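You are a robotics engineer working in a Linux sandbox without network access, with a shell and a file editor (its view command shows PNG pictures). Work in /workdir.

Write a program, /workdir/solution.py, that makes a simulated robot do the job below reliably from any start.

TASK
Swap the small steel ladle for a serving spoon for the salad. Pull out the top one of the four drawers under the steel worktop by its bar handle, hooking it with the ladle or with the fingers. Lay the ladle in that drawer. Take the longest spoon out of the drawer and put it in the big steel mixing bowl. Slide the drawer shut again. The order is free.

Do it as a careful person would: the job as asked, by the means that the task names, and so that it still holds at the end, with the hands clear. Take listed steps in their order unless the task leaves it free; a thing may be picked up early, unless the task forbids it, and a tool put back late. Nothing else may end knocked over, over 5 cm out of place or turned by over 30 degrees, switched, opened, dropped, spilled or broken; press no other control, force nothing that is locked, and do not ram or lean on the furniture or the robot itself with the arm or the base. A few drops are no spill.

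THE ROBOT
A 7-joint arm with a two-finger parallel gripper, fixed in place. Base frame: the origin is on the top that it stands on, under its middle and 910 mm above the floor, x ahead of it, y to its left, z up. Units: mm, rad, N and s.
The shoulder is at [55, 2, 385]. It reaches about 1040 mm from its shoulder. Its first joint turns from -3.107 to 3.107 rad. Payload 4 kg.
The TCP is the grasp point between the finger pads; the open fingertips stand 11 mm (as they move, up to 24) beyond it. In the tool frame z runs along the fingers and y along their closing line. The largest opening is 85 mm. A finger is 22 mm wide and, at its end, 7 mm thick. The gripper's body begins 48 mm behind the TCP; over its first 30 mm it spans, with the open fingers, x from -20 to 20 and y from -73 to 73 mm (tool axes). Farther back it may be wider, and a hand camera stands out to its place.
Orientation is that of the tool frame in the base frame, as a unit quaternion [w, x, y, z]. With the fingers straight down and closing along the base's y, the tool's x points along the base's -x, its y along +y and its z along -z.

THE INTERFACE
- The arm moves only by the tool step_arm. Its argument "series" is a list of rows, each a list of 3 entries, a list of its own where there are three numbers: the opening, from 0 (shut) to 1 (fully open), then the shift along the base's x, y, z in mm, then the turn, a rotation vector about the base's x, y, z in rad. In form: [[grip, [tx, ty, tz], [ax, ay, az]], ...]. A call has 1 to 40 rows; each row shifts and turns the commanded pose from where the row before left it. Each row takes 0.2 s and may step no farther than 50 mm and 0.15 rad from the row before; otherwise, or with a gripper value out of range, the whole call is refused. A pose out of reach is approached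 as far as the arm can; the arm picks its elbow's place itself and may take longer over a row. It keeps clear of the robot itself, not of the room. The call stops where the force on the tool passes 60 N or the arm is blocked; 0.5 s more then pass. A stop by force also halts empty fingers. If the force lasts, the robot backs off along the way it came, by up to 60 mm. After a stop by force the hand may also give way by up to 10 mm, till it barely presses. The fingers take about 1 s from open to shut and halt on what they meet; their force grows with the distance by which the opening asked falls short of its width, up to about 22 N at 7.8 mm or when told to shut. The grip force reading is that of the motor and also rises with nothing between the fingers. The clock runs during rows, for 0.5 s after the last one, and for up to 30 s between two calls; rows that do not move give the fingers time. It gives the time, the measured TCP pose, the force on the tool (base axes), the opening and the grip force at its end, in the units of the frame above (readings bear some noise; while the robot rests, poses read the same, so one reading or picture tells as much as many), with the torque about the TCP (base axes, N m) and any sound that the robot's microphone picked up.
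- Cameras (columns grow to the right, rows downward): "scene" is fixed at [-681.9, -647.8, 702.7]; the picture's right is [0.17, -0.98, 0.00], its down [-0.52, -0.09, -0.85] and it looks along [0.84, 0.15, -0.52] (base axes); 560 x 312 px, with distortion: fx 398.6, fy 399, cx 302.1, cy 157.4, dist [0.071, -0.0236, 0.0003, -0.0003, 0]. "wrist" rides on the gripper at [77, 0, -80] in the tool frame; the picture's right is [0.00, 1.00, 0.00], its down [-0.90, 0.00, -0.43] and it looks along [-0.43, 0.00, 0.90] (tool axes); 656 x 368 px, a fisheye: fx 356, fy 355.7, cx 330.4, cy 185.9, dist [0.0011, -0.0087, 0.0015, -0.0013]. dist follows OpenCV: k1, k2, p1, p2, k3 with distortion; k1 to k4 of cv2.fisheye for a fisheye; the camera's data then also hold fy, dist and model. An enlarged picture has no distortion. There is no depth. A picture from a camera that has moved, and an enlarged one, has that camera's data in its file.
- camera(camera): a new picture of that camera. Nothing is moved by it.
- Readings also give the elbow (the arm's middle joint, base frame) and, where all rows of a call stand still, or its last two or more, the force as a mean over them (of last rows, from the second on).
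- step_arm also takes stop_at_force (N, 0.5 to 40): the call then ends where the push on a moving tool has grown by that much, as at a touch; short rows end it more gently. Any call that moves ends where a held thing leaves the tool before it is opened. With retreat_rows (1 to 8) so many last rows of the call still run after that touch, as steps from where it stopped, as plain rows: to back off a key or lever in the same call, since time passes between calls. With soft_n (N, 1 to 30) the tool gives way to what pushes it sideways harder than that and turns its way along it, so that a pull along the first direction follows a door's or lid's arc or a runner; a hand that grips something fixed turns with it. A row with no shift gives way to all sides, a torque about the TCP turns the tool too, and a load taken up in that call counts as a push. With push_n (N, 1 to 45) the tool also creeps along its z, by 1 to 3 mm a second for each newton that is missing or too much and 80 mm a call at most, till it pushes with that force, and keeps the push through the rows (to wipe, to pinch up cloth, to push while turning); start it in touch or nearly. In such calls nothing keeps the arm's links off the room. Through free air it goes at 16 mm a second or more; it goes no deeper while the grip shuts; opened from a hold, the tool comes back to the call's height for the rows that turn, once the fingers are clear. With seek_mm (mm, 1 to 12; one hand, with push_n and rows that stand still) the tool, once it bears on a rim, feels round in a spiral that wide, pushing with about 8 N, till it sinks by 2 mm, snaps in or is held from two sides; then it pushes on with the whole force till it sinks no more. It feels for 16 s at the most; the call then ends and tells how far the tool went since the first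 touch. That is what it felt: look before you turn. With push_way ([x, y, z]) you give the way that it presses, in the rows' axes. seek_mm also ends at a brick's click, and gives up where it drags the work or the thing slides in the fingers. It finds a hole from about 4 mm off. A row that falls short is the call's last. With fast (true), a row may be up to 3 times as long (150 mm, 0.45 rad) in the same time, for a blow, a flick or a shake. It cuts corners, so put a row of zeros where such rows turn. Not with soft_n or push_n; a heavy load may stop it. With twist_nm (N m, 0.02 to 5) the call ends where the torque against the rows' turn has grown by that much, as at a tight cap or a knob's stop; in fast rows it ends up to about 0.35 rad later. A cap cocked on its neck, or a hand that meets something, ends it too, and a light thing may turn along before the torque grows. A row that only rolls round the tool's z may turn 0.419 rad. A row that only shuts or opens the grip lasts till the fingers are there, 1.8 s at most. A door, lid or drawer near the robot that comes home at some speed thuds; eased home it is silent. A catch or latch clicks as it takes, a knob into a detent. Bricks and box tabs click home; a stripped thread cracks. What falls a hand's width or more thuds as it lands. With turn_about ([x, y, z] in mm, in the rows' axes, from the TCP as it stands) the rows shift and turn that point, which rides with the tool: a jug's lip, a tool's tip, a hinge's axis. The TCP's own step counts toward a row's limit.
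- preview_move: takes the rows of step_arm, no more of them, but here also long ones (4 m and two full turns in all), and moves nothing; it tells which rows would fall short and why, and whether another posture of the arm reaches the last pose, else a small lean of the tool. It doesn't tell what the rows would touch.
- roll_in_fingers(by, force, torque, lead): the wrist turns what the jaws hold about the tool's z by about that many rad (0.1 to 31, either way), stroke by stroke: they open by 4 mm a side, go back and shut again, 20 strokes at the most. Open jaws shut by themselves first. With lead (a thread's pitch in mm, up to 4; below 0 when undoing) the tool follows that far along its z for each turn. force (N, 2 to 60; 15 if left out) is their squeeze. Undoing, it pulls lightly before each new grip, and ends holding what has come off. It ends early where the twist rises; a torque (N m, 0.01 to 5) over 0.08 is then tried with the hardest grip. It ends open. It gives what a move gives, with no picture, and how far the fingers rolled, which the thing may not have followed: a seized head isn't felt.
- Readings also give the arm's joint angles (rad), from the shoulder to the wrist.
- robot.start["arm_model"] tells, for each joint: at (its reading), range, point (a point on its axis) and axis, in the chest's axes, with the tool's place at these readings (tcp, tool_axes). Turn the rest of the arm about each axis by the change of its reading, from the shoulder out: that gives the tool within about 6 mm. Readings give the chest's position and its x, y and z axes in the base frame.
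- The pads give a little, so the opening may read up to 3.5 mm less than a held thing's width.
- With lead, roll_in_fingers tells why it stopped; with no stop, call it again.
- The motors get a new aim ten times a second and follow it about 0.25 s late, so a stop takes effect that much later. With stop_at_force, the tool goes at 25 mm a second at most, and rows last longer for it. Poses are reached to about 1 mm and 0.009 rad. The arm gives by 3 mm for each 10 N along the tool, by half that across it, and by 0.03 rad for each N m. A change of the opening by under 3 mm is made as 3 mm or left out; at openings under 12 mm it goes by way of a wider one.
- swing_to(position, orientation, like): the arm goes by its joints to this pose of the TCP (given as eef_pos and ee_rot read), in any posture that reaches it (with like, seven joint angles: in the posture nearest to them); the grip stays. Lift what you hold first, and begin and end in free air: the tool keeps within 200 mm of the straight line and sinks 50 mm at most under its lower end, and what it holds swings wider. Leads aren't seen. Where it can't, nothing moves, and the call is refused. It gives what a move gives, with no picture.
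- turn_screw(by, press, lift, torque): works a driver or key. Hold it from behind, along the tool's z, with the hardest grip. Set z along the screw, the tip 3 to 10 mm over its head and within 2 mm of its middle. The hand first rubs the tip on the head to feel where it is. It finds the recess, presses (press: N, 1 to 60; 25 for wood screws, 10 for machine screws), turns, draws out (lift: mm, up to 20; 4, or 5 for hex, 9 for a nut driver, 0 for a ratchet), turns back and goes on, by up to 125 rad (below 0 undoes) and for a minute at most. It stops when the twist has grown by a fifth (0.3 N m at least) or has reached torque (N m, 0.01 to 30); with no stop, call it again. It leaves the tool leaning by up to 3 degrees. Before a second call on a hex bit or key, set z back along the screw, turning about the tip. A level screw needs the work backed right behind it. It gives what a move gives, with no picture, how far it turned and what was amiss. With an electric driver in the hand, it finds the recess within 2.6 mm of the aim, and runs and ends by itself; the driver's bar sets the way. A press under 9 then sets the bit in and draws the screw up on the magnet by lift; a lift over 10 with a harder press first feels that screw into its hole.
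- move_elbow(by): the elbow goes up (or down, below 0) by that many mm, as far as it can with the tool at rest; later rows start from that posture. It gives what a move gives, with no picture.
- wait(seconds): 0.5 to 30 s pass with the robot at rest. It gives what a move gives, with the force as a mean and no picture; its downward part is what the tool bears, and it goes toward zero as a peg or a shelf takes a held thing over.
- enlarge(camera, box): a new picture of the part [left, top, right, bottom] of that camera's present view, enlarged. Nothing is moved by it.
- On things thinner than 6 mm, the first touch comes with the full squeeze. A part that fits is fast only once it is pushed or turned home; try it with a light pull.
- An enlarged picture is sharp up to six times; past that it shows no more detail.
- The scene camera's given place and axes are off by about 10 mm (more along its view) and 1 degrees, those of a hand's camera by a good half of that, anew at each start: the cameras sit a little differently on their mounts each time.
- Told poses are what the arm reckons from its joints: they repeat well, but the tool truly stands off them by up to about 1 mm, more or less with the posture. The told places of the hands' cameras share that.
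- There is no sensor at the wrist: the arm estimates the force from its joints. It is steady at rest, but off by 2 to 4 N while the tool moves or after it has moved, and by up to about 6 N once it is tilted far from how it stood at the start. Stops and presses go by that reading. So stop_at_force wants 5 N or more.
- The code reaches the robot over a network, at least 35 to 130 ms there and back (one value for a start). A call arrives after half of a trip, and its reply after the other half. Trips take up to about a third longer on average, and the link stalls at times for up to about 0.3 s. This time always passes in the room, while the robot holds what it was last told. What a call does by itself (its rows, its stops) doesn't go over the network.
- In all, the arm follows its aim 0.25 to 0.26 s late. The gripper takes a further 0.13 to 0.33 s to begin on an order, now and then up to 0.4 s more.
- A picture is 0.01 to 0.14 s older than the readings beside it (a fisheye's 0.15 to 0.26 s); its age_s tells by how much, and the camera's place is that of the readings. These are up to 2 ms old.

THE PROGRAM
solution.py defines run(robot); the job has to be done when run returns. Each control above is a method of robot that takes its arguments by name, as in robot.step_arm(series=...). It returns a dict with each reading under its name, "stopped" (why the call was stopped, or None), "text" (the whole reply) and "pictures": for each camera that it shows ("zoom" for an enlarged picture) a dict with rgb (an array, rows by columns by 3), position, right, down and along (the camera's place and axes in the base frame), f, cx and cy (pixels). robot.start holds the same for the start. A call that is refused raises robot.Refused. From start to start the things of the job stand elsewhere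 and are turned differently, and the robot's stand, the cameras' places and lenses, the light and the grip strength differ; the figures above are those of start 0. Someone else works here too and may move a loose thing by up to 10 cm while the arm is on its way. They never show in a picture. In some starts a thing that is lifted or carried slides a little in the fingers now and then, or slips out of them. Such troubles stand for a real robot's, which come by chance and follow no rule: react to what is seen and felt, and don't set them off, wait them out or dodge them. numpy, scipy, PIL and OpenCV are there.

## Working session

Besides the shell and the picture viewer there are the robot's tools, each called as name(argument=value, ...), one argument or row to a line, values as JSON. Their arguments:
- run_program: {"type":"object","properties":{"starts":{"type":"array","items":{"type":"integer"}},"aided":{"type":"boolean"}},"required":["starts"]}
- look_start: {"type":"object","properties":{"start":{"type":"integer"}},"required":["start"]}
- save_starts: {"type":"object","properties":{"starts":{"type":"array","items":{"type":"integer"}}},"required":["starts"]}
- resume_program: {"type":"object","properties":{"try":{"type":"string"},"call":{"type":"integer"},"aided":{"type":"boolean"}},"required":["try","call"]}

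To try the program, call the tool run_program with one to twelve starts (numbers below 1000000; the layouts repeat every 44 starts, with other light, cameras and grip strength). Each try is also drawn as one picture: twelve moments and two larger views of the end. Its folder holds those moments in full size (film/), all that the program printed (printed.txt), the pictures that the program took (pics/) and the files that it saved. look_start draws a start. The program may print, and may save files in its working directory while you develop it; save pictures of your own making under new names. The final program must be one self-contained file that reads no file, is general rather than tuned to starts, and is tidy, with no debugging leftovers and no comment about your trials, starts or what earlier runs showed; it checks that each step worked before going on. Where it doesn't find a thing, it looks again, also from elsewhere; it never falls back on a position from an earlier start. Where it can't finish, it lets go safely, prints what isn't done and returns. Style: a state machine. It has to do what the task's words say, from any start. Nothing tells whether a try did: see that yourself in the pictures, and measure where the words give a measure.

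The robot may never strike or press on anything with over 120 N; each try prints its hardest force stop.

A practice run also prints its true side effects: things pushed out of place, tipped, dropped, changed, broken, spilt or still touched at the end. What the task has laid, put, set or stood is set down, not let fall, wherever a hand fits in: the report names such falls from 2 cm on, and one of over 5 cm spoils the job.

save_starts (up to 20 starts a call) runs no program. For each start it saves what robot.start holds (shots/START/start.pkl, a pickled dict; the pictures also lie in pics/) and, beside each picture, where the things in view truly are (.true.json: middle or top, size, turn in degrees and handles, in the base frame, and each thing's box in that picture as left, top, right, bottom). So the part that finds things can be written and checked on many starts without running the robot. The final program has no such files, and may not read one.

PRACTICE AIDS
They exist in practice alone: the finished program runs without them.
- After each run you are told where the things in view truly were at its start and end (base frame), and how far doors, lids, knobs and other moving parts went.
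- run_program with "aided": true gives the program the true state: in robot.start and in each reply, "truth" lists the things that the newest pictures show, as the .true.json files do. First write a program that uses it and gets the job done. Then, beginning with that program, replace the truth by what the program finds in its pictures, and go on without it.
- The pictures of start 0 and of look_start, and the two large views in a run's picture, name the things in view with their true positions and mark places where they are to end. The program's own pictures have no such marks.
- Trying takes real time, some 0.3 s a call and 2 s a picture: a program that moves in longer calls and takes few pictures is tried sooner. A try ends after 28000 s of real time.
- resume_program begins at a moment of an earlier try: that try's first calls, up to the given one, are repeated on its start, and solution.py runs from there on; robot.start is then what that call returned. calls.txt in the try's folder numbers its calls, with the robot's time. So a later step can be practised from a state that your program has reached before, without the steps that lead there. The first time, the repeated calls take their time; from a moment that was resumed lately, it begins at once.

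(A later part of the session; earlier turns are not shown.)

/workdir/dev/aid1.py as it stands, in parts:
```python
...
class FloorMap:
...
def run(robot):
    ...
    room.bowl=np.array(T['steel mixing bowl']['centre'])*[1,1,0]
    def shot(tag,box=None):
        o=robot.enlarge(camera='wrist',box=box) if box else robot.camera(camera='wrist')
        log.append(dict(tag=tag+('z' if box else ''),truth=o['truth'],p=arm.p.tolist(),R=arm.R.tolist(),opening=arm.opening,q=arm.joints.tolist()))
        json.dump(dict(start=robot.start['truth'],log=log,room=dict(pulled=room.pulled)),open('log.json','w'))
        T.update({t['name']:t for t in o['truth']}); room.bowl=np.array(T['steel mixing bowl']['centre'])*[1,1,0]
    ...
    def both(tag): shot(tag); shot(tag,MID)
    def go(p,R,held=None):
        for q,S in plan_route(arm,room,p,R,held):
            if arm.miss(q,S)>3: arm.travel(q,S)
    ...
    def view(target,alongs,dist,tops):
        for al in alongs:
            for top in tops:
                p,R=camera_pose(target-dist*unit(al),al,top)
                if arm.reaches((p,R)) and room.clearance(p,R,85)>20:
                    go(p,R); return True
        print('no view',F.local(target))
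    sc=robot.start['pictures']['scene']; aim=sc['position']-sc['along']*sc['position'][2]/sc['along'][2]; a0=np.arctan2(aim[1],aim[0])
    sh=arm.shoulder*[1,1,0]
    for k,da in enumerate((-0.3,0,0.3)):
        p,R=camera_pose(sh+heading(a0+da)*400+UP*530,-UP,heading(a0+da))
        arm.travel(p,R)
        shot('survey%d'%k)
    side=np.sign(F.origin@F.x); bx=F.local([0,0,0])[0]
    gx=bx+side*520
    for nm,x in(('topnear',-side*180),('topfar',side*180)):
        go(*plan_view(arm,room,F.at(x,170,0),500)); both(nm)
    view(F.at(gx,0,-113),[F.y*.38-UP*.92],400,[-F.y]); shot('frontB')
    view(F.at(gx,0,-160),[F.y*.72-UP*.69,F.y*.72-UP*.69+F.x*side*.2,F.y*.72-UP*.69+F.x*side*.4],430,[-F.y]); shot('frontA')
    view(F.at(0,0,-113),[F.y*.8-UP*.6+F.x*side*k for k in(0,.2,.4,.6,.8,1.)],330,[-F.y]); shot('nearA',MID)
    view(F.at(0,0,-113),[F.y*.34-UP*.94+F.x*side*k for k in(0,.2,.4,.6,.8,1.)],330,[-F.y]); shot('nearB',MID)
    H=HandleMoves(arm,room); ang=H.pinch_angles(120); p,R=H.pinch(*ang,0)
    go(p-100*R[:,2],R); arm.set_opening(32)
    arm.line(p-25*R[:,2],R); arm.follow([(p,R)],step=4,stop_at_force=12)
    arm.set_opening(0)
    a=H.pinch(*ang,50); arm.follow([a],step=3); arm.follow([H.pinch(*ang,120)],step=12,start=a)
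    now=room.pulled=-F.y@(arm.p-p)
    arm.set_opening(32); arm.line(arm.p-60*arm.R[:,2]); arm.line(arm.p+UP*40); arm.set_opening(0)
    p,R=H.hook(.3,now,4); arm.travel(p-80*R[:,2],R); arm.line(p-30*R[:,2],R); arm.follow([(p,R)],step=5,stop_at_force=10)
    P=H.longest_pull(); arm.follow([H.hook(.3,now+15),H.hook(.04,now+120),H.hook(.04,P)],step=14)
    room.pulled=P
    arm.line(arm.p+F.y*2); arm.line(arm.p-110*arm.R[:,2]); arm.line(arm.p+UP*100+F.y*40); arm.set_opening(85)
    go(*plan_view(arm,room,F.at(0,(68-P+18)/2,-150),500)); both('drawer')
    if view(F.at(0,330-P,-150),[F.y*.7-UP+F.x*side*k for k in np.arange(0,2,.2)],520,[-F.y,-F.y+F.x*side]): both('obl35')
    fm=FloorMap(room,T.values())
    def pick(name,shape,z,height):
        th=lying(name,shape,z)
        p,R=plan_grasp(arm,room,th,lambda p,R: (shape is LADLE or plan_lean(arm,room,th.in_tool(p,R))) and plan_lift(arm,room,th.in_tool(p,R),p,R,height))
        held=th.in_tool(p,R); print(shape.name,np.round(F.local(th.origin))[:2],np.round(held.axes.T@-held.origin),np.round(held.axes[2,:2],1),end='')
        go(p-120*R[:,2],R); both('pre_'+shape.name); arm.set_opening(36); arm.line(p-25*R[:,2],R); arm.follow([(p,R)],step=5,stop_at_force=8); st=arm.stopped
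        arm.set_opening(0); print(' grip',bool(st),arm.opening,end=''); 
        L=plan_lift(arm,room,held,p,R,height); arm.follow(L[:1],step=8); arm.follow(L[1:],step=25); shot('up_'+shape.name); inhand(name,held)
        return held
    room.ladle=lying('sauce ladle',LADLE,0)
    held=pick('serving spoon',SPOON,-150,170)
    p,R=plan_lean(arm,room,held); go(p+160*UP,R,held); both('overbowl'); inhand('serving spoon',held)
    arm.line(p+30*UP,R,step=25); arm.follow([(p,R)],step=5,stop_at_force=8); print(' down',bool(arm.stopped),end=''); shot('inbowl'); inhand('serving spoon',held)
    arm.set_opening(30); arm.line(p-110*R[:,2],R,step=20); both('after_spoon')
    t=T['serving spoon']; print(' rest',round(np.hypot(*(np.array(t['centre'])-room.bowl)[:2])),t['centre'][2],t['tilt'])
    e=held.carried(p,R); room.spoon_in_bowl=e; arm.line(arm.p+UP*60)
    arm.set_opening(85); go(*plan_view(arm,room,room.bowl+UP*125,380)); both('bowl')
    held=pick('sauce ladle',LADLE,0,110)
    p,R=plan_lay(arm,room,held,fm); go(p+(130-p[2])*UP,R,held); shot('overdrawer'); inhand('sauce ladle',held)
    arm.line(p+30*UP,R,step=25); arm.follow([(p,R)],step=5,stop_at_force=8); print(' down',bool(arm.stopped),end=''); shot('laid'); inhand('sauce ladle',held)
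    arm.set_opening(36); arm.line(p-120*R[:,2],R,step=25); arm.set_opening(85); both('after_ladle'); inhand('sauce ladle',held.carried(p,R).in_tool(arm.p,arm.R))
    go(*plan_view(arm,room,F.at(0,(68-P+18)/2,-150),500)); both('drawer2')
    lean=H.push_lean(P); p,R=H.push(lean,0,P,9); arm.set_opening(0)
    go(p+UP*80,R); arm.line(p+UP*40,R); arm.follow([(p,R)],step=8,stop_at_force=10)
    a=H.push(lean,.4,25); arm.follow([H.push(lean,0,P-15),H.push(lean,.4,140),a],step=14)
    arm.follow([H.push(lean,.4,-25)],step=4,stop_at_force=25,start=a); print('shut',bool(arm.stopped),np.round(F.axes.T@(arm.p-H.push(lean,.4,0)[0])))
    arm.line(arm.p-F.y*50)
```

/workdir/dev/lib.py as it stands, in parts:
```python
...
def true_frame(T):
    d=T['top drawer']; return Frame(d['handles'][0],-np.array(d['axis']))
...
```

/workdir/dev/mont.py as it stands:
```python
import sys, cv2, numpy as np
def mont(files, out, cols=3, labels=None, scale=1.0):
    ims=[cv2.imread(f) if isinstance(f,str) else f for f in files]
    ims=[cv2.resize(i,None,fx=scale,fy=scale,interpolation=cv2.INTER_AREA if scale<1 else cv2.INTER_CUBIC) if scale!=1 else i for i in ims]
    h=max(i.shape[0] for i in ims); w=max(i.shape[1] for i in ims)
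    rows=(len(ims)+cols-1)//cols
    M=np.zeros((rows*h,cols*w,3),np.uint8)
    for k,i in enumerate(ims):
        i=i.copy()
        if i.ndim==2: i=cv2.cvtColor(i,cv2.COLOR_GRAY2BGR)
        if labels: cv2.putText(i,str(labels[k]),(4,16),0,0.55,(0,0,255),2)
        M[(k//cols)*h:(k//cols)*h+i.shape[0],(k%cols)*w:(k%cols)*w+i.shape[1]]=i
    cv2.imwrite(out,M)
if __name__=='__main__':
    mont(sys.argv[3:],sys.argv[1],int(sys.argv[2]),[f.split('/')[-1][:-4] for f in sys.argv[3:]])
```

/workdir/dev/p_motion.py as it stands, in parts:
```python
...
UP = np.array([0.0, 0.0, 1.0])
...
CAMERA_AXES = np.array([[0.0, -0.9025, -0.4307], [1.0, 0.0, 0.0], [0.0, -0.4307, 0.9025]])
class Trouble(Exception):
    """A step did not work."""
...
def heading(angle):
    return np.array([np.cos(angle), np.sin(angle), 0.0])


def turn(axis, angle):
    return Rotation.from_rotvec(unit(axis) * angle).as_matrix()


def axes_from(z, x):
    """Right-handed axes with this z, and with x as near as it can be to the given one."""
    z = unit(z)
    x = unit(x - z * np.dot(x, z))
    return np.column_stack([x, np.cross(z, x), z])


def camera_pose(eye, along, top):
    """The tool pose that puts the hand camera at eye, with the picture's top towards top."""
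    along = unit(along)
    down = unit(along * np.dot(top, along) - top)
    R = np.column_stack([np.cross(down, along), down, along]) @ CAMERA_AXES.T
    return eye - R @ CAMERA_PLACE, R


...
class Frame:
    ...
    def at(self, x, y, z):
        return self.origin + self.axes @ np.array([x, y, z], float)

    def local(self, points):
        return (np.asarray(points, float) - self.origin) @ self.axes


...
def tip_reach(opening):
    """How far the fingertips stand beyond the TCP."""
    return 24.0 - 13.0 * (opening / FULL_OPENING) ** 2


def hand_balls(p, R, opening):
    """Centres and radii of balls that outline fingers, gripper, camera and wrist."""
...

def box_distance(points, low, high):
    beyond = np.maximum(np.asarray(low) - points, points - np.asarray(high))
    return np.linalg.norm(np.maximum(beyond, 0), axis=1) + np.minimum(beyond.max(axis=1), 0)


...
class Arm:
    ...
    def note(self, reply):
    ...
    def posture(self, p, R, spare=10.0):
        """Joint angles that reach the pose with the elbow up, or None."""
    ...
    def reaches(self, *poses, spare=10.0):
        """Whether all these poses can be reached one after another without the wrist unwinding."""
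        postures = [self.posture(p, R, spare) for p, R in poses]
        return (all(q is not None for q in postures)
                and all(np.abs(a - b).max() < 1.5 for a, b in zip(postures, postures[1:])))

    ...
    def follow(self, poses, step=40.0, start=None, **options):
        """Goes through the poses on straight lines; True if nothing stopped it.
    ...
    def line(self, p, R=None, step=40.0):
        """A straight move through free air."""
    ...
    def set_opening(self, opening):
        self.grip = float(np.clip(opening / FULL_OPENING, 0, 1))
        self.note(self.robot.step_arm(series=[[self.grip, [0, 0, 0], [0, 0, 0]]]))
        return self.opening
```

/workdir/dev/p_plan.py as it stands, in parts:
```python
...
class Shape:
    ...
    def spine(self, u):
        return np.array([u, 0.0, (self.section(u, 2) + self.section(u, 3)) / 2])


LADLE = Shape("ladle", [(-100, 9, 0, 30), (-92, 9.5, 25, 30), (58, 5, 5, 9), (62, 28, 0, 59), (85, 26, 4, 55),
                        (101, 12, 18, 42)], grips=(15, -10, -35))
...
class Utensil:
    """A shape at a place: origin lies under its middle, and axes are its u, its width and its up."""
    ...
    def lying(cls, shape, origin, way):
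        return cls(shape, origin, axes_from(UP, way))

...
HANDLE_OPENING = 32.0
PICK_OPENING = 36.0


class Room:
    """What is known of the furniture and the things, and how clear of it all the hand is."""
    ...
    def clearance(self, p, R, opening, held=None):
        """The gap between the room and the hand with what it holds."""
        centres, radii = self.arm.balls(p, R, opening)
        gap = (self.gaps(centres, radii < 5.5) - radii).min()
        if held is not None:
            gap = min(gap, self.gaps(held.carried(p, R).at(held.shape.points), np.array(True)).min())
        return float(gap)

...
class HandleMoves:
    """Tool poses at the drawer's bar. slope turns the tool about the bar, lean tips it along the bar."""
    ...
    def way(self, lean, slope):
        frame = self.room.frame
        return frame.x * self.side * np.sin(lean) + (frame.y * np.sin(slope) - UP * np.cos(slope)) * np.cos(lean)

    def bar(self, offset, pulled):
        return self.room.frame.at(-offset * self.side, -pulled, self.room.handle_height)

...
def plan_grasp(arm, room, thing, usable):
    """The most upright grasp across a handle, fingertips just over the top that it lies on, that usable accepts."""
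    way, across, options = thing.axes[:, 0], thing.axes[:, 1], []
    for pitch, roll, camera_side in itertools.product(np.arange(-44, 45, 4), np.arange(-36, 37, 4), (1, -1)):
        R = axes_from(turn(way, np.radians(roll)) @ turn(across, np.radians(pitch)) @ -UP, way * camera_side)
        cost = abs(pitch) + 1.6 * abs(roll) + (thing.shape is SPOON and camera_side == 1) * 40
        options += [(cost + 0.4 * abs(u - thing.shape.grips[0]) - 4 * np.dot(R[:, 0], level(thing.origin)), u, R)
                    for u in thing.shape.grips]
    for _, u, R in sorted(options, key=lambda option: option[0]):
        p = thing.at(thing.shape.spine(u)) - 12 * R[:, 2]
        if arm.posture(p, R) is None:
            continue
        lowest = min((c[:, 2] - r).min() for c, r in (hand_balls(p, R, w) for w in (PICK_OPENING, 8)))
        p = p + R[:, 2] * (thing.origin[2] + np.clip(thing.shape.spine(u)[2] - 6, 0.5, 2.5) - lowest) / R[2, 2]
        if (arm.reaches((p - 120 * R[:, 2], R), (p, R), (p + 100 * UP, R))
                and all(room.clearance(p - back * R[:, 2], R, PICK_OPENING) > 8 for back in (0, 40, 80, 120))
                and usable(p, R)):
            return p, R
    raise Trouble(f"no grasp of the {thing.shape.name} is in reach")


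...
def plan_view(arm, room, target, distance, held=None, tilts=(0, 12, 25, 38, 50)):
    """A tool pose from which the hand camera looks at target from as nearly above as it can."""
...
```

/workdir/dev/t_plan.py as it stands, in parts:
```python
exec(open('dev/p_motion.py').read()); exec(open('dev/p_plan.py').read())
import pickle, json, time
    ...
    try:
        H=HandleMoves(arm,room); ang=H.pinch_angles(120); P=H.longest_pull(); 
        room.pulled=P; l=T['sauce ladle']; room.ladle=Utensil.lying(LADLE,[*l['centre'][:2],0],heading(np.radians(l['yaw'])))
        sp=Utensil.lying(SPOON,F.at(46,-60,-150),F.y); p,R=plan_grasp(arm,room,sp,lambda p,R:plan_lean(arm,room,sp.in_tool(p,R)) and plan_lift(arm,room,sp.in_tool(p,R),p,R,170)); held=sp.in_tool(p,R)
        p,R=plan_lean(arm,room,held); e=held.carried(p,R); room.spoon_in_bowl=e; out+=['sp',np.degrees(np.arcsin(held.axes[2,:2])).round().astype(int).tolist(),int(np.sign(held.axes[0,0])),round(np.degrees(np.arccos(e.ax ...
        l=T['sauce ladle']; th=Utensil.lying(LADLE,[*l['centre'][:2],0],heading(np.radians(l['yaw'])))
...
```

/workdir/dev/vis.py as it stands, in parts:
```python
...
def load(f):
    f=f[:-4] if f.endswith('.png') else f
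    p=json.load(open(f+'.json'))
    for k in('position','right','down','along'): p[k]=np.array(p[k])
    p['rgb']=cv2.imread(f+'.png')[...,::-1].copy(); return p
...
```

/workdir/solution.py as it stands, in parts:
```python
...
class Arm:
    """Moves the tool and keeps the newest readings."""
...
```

View /workdir/dev/m.png

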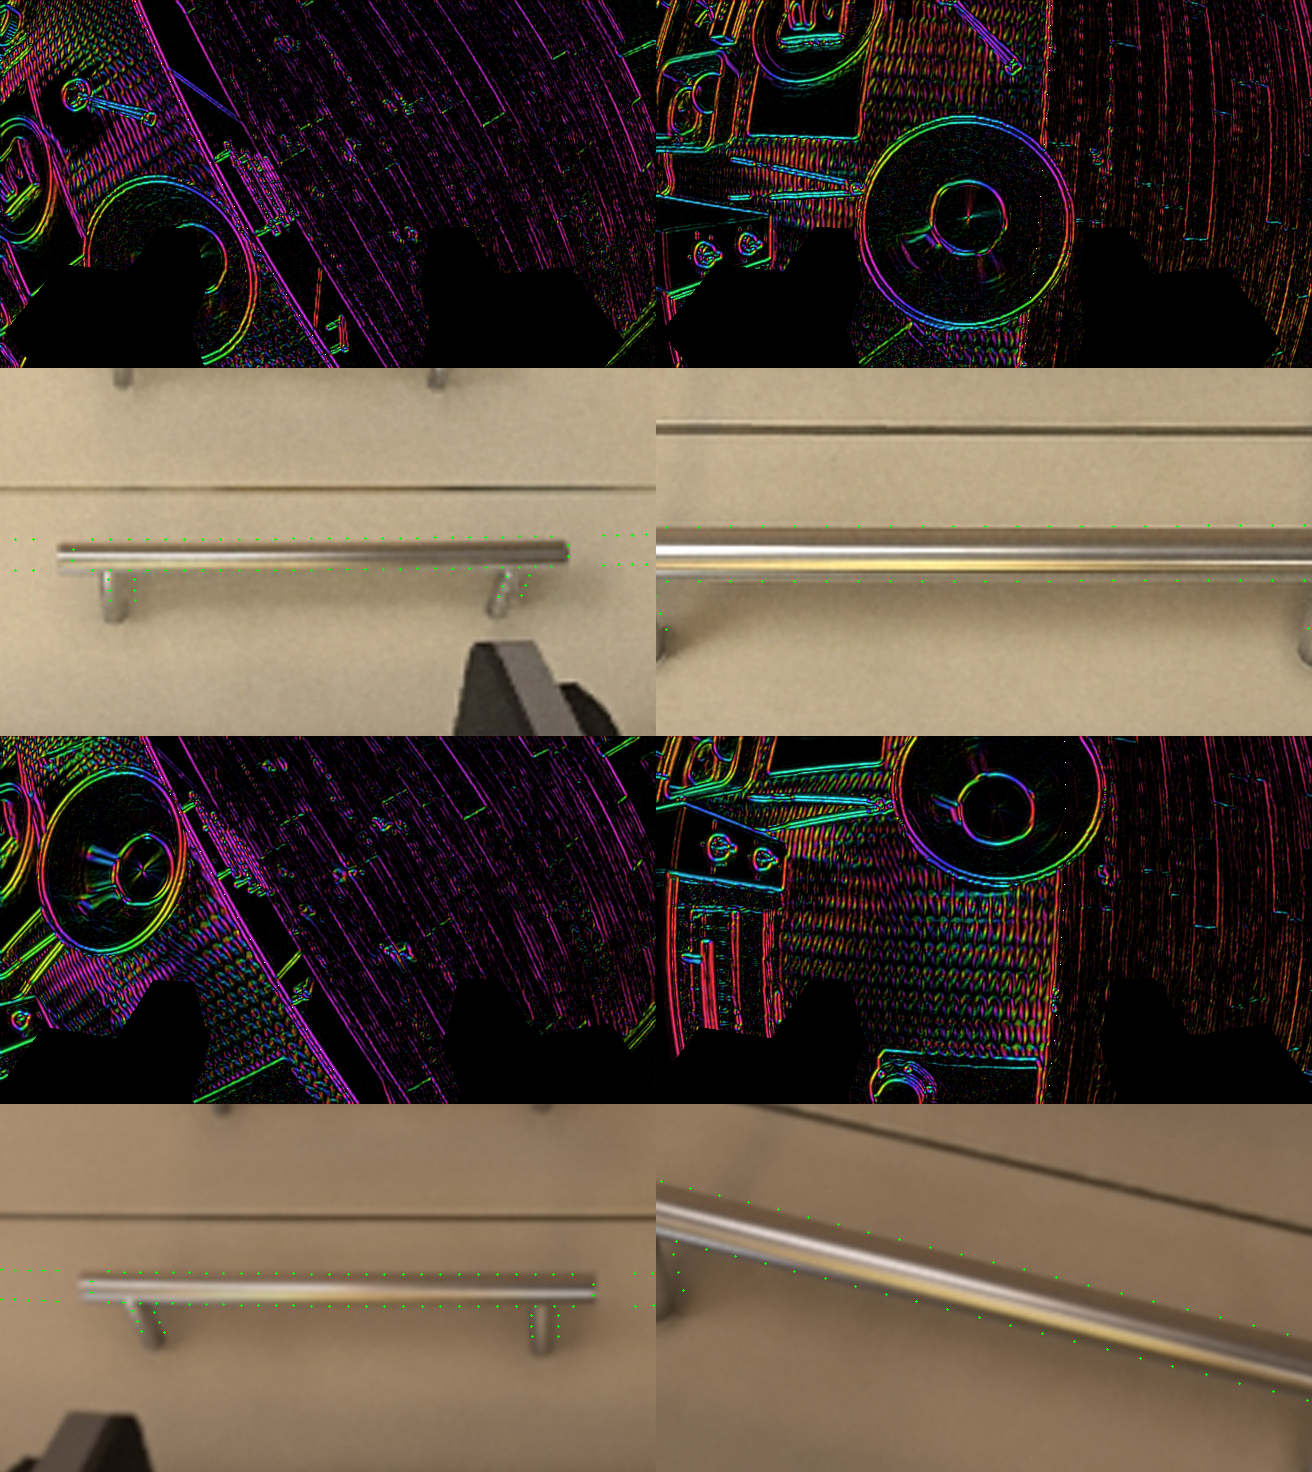

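```bash
cd /workdir; python3 - <<'E'
s=open('dev/p_motion.py').read()
s=s.replace('''def camera_pose(eye, along, top):
    """The tool pose that puts the hand camera at eye, with the picture's top towards top."""''','''def camera_pose(eye, along, top):
    """The tool pose from which the hand camera at eye looks that way over the fingers, its picture's top towards top."""''')
s=s.replace("R = np.column_stack([np.cross(down, along), down, along]) @ CAMERA_AXES.T\n    return eye","R = np.column_stack([np.cross(down, along), down, along]) @ turn([1, 0, 0], -0.13) @ CAMERA_AXES.T\n    return eye")
s=s.replace('''def box_distance(''','''def lowest_point(p, R, opening):
    centres, radii = hand_balls(p, R, opening)
    return (centres[:, 2] - radii).min()


def box_distance(''')
open('dev/p_motion.py','w').write(s)
s=open('dev/p_plan.py').read()
old=s[s.index("        p = thing.at(thing.shape.spine(u)) - 12"):s.index('    raise Trouble(f"no grasp')]
s=s.replace(old,'''        point = thing.at(thing.shape.spine(u))
        p = point - 12 * R[:, 2]
        if arm.posture(p, R) is None:
            continue
        lowest = min(lowest_point(p, R, opening) for opening in (CLOSING_STEPS[-1], 8))
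        p = p + R[:, 2] * (thing.origin[2] + 1.5 - lowest) / R[2, 2]
        if (np.dot(point - p, R[:, 2]) < tip_reach(8) - 4.5
                and arm.reaches((p - HOVER * R[:, 2], R), (p, R), (p + 100 * UP, R))
                and all(room.clearance(p - back * R[:, 2], R, PICK_OPENING) > 8 for back in (0, 40, 80, HOVER))
                and usable(p, R)):
            return p, R
''')
s=s.replace("PICK_OPENING = 36.0\n","PICK_OPENING = 36.0\nCLOSING_STEPS = (PICK_OPENING, 27.0, 20.0)\nHOVER = 130.0\n")
s=s.replace("cost = abs(pitch) + 1.6 * abs(roll) +","cost = abs(pitch) + 2.2 * abs(roll) +")
open('dev/p_plan.py','w').write(s)
s=open('dev/aid1.py').read()
s=s.replace("    def shot(tag,box=None):\n","    def shot(tag,box=None):\n        arm.note(robot.wait(seconds=.5))\n")
s=s.replace('''    for k,da in enumerate((-0.3,0,0.3)):
        p,R=camera_pose(sh+heading(a0+da)*400+UP*530,-UP,heading(a0+da))''','''    for k,(da,spin) in enumerate(((-0.3,0),(0,1.3),(0.3,0))):
        p,R=camera_pose(sh+heading(a0+da)*430+UP*530,-UP,heading(a0+da+spin))''')
a=s.index("    for nm,x in(('topnear'"); b=s.index("    view(F.at(gx,0,-113)"); c=s.index("    H=HandleMoves(arm,room)")
s=s[:a]+s[b:c].replace("view(F.at(gx,0,-113),[F.y*.38-UP*.92],400,[-F.y]); shot('frontB')\n    ","")+s[a:b].replace("both(nm)","shot(nm,MID)")+s[c:]
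s=s.replace("go(*plan_view(arm,room,F.at(0,(68-P+18)/2,-150),500)); both('drawer')","for nm,x in(('drawerN',-side*110),('drawerF',side*110)): go(*plan_view(arm,room,F.at(x,(68-P+18)/2,-150),460)); shot(nm,MID)")
s=s.replace("both('obl35')","shot('obl35',MID)").replace("both('pre_'+shape.name)","shot('pre_'+shape.name,MID)").replace("both('overbowl')","shot('overbowl')").replace("; both('after_spoon')","; shot('after_spoon',MID)").replace("both('bowl')","shot('bowl',MID)").replace("both('after_ladle')","shot('after_ladle',MID)").replace("both('drawer2')","shot('drawer2',MID)")
s=s.replace("go(p-120*R[:,2],R); shot","go(p-HOVER*R[:,2],R); shot")
s=s.replace("arm.set_opening(36); arm.line(p-25*R[:,2],R); arm.follow([(p,R)],step=5,stop_at_force=8); st=arm.stopped\n","""arm.set_opening(36); arm.line(p-30*R[:,2],R); st=None
        for w in CLOSING_STEPS:
            back=max(lowest_point(p,R,CLOSING_STEPS[-1])-lowest_point(p,R,w),0)/-R[2,2]
            if w<36: arm.set_opening(w)
            arm.follow([(p-back*R[:,2],R)],step=4,stop_at_force=8); st=st or arm.stopped
            if back<1: break
""")
s=s.replace("np.arccos(e.axes[2,2])","np.arccos(min(e.axes[2,2],1))")
s=s.replace("    arm.line(arm.p-F.y*50)\n","    arm.line(arm.p-F.y*50); room.pulled=0; arm.set_opening(85)\n    view(F.at(0,0,-113),[F.y*.34-UP*.94+F.x*side*k for k in(0,.2,.4,.6,.8,1.)],330,[-F.y]); shot('shut',MID)\n")
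open('dev/aid1.py','w').write(s)
E
cat dev/p_motion.py dev/p_plan.py dev/aid1.py dev/spy.py > solution.py; python3 -c "
import solution as s, numpy as np
p,R=s.camera_pose(np.zeros(3),-s.UP,np.array([1.,0,0])); print((R@s.CAMERA_AXES).T@-s.UP)"; python3 dev/t_plan.py | awk '/reach/ || NR==29 || NR==9'
```

```text
[ 0.         -0.12963528  0.99157056]
8 -700 [-259, 136] sp [0, -4] -1 39 end [-290, 306] [ 1.7 -0.6  1.1  2.5] ladle [0, 28] 15 0.6
28 -600 [-29, 117] sp [4, 0] -1 38 end [0, 286] [ 1.4 -0.8  0.9  2.2] ladle [-8, 36] 15 0.7
```

run_program(
  starts=[28,0,18,24],
  aided=true,
)

```text
start 28: the program ran to its end; ended at 34 s after 23 calls; force stops 0; side effects: none; picture: runs/019_start28/film.png
truly, at the start (base frame, mm): top drawer middle [-77.0, 600.0, -131.0], slid to 0.0 (shut 0.0, open 475.0); sauce ladle middle [24.0, 898.0, 30.0], turned -16.0 degrees; steel mixing bowl middle [51.0, 571.0, 63.0], turned -89.0 degrees
truly, at the end (base frame, mm): top drawer middle [-77.0, 600.0, -131.0], slid to 0.0 (shut 0.0, open 475.0); sauce ladle middle [24.0, 898.0, 30.0], turned -16.0 degrees; steel mixing bowl middle [51.0, 571.0, 63.0], turned -89.0 degrees; toaster oven temperature dial middle [-273.0, 472.0, 192.0], turned to 0.0 degrees (shut 0.0, open 270.0)
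truly, parts that move: top drawer slides from 0 (shut) to 475 (open) mm: 0 at the start, 0 to 0 on the way, 0 at the end; toaster oven temperature dial turns from 0 (shut) to 270 (open) degrees: 0 at the start, 0 to 0 on the way, 0 at the end; toaster oven door turns from 0 (shut) to 88 (open) degrees: -0 at the start, -0 to -0 on the way, -0 at the end; toaster oven timer dial turns from 0 (shut) to 270 (open) degrees: 0 at the start, 0 to 0 on the way, 0 at the end
no view [   0.    0. -113.]
CRASH Trouble('no way there is clear') ['run:653', 'run:587', 'go:559', 'plan_route:531']

start 0: the program ran to its end; ended at 89 s after 53 calls; force stops 0; side effects: none; picture: runs/019_start0/film.png
truly, at the start (base frame, mm): top drawer middle [549.0, -370.0, -131.0], slid to 0.0 (shut 0.0, open 475.0); sauce ladle middle [613.0, -463.0, 30.0], turned 138.0 degrees; steel mixing bowl middle [254.0, -158.0, 63.0], turned 144.0 degrees
truly, at the end (base frame, mm): top drawer middle [278.0, -641.0, -131.0], slid to 384.0 (shut 0.0, open 475.0); sauce ladle middle [613.0, -463.0, 30.0], turned 138.0 degrees; top drawer inside top [325.0, -595.0, -150.0], turned -45.0 degrees; serving spoon middle [105.0, -673.0, -139.0], turned 127.0 degrees; steel mixing bowl middle [254.0, -158.0, 63.0], turned 144.0 degrees; soup spoon middle [231.0, -573.0, -140.0], turned 47.0 degrees; fork middle [191.0, -522.0, -139.0], turned 45.0 degrees; soup spoon middle [282.0, -612.0, -140.0], turned 43.0 degrees; fork middle [140.0, -482.0, -139.0], turned 43.0 degrees; honey dipper middle [372.0, -703.0, -138.0], turned 47.0 degrees
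truly, parts that move: top drawer slides from 0 (shut) to 475 (open) mm: 0 at the start, 0 to 384 on the way, 384 at the end; toaster oven temperature dial turns from 0 (shut) to 270 (open) degrees: 0 at the start, 0 to 0 on the way, 0 at the end; toaster oven door turns from 0 (shut) to 88 (open) degrees: -0 at the start, -0 to -0 on the way, -0 at the end; toaster oven timer dial turns from 0 (shut) to 270 (open) degrees: 0 at the start, 0 to 0 on the way, 0 at the end; second drawer slides from 0 (shut) to 475 (open) mm: 0 at the start, 0 to 0 on the way, 0 at the end; third drawer slides from 0 (shut) to 475 (open) mm: 0 at the start, 0 to 0 on the way, 0 at the end
CRASH Trouble('no grasp of the spoon is in reach') ['run:653', 'run:614', 'pick:602', 'plan_grasp:437']

start 18: the program ran to its end; ended at 204 s after 118 calls; force stops 0; side effects: none; picture: runs/019_start18/film.png
truly, at the start (base frame, mm): top drawer middle [585.0, -405.0, -131.0], slid to 0.0 (shut 0.0, open 475.0); sauce ladle middle [676.0, -588.0, 30.0], turned -10.0 degrees; steel mixing bowl middle [431.0, -375.0, 63.0], turned -45.0 degrees
truly, at the end (base frame, mm): top drawer middle [585.0, -405.0, -131.0], slid to 0.0 (shut 0.0, open 475.0); serving spoon middle [484.0, -345.0, 84.0], turned -149.0 degrees; steel mixing bowl middle [431.0, -375.0, 63.0], turned -45.0 degrees
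truly, parts that move: top drawer slides from 0 (shut) to 475 (open) mm: 0 at the start, 0 to 337.2 on the way, 0 at the end; toaster oven temperature dial turns from 0 (shut) to 270 (open) degrees: 0 at the start, 0 to 0 on the way, 0 at the end; toaster oven door turns from 0 (shut) to 88 (open) degrees: -0 at the start, -0 to -0 on the way, -0 at the end; toaster oven timer dial turns from 0 (shut) to 270 (open) degrees: 0 at the start, 0 to 0 on the way, 0 at the end; second drawer slides from 0 (shut) to 475 (open) mm: 0 at the start, 0 to 0 on the way, 0 at the end; third drawer slides from 0 (shut) to 475 (open) mm: 0 at the start, 0 to 0 on the way, 0 at the end
spoon [ 46. -47.] [-8.  2. 26.] [-0.  -0.1] grip False 11.7 | [-1  0  1] 3 | [0 0 1] 4 down False | [0 0 1] 0 rest 61 84.0 39
ladle [194. 180.] [ 6.  0. 26.] [0.6 0. ] grip False 12.5 | [ 2 -1  1] 3 | [ 3 -1  1] 7 down False | [0 0 0] 2 | [ 0 -2  0] 0shut False [-0. -1. -0.]

start 24: the program ran to its end; ended at 91 s after 53 calls; force stops 0; side effects: none; picture: runs/019_start24/film.png
truly, at the start (base frame, mm): top drawer middle [549.0, 370.0, -131.0], slid to 0.0 (shut 0.0, open 475.0); sauce ladle middle [419.0, 303.0, 30.0], turned 46.0 degrees; steel mixing bowl middle [594.0, 588.0, 63.0], turned -48.0 degrees
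truly, at the end (base frame, mm): top drawer middle [278.0, 641.0, -131.0], slid to 383.3 (shut 0.0, open 475.0); sauce ladle middle [419.0, 303.0, 30.0], turned 46.0 degrees; top drawer inside top [325.0, 594.0, -150.0], turned -135.0 degrees; serving spoon middle [399.0, 553.0, -138.0], turned -126.0 degrees; steel mixing bowl middle [594.0, 588.0, 63.0], turned -48.0 degrees; soup spoon middle [234.0, 620.0, -140.0], turned -47.0 degrees; honey dipper middle [144.0, 529.0, -138.0], turned -43.0 degrees; soup spoon middle [274.0, 671.0, -140.0], turned -43.0 degrees; fork middle [325.0, 710.0, -139.0], turned -45.0 degrees; fork middle [365.0, 761.0, -139.0], turned -47.0 degrees
truly, parts that move: top drawer slides from 0 (shut) to 475 (open) mm: 0 at the start, 0 to 383.3 on the way, 383.3 at the end; toaster oven temperature dial turns from 0 (shut) to 270 (open) degrees: 0 at the start, 0 to 0 on the way, 0 at the end; toaster oven timer dial turns from 0 (shut) to 270 (open) degrees: 0 at the start, 0 to 0 on the way, 0 at the end; toaster oven door turns from 0 (shut) to 88 (open) degrees: -0 at the start, -0 to -0 on the way, -0 at the end; second drawer slides from 0 (shut) to 475 (open) mm: 0 at the start, 0 to 0 on the way, 0 at the end; third drawer slides from 0 (shut) to 475 (open) mm: 0 at the start, 0 to 0 on the way, 0 at the end
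CRASH Trouble('no grasp of the spoon is in reach') ['run:653', 'run:614', 'pick:602', 'plan_grasp:437']
```

```bash
cd /workdir; cat >> dev/lib.py <<'E'
class Rb: pass
def layout(i):
    r=Rb(); r.start=pickle.load(open(f'shots/{i}/start.pkl','rb')); arm=Arm(r); T={}
    for c in('scene','wrist'):
        for t in json.load(open(f'shots/{i}/pics/000_{c}.true.json'))['things']: T[t['name']]=t
    room=Room(arm); room.frame=true_frame(T); room.edge=18; room.handle_height=-113
    room.bowl=np.array(T['steel mixing bowl']['centre'])*[1,1,0]
    l=T['sauce ladle']; room.ladle=Utensil.lying(LADLE,[*l['centre'][:2],0],heading(np.radians(l['yaw'])))
    return arm,room
E
cat > /tmp/i.py <<'E'
exec(open('/workdir/dev/lib.py').read())
seen=set()
for i in range(44):
    arm,room=layout(i); F=room.frame; H=HandleMoves(arm,room); key=tuple((F.local(arm.shoulder)[:2]/8).round())
    if key in seen: continue
    seen.add(key)
    def hook(lean,off,P):
        R=axes_from(H.way(lean,.04),-F.y); return H.bar(off,P)-17*R[:,0]-9*R[:,2],R
    def push(lean,off,P,slope=0):
        R=axes_from(H.way(lean,slope),-F.y); return H.bar(off,P)+26*R[:,0]-6*R[:,2],R
    def panel(lean,off,P):
        R=axes_from(H.way(lean,0),-F.y); return F.at(-H.side*off,40-P-22,-50),R
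    mx=lambda f:next((int(P) for P in range(475,0,-5) if arm.reaches(f(P),spare=4)),0)
    print(i,F.local(arm.shoulder)[:2].round(),'hook',mx(lambda P:hook(.35,50,P)),mx(lambda P:hook(.55,55,P)),mx(lambda P:hook(.65,55,P)),'push',mx(lambda P:push(.785,60,P)),mx(lambda P:push(.785,85,P)),mx(lambda P:push(.7,85,P,-.15)),'panel',mx(lambda P:panel(.35,200,P)))
E
python3 /tmp/i.py
```

```text
0 [-608.  161.] hook 385 420 430 push 405 420 455 panel 475
1 [-608.   76.] hook 470 475 475 push 475 475 475 panel 475
2 [-540.  118.] hook 475 475 475 push 475 475 475 panel 475
3 [-590.  168.] hook 390 425 435 push 410 420 455 panel 475
4 [-658.  160.] hook 340 385 400 push 375 390 425 panel 475
5 [-640.  118.] hook 400 440 455 push 430 445 475 panel 475
6 [-590.  118.] hook 440 475 475 push 460 470 475 panel 475
7 [490. 118.] hook 475 475 475 push 475 475 475 panel 475
9 [-557.  211.] hook 375 400 410 push 380 390 425 panel 475
10 [590. 118.] hook 440 475 475 push 460 470 475 panel 475
16 [-558.  160.] hook 420 450 460 push 430 440 475 panel 475
17 [-557.  126.] hook 455 475 475 push 465 475 475 panel 475
22 [-658.  126.] hook 375 420 435 push 410 425 460 panel 475
24 [607. 160.] hook 385 420 430 push 405 420 455 panel 475
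28 [-600.  108.] hook 445 475 475 push 460 475 475 panel 475
30 [-408.   76.] hook 475 475 475 push 475 475 475 panel 475
33 [-507.   76.] hook 475 475 475 push 475 475 475 panel 475
37 [-690.  118.] hook 345 400 415 push 395 415 445 panel 475
```

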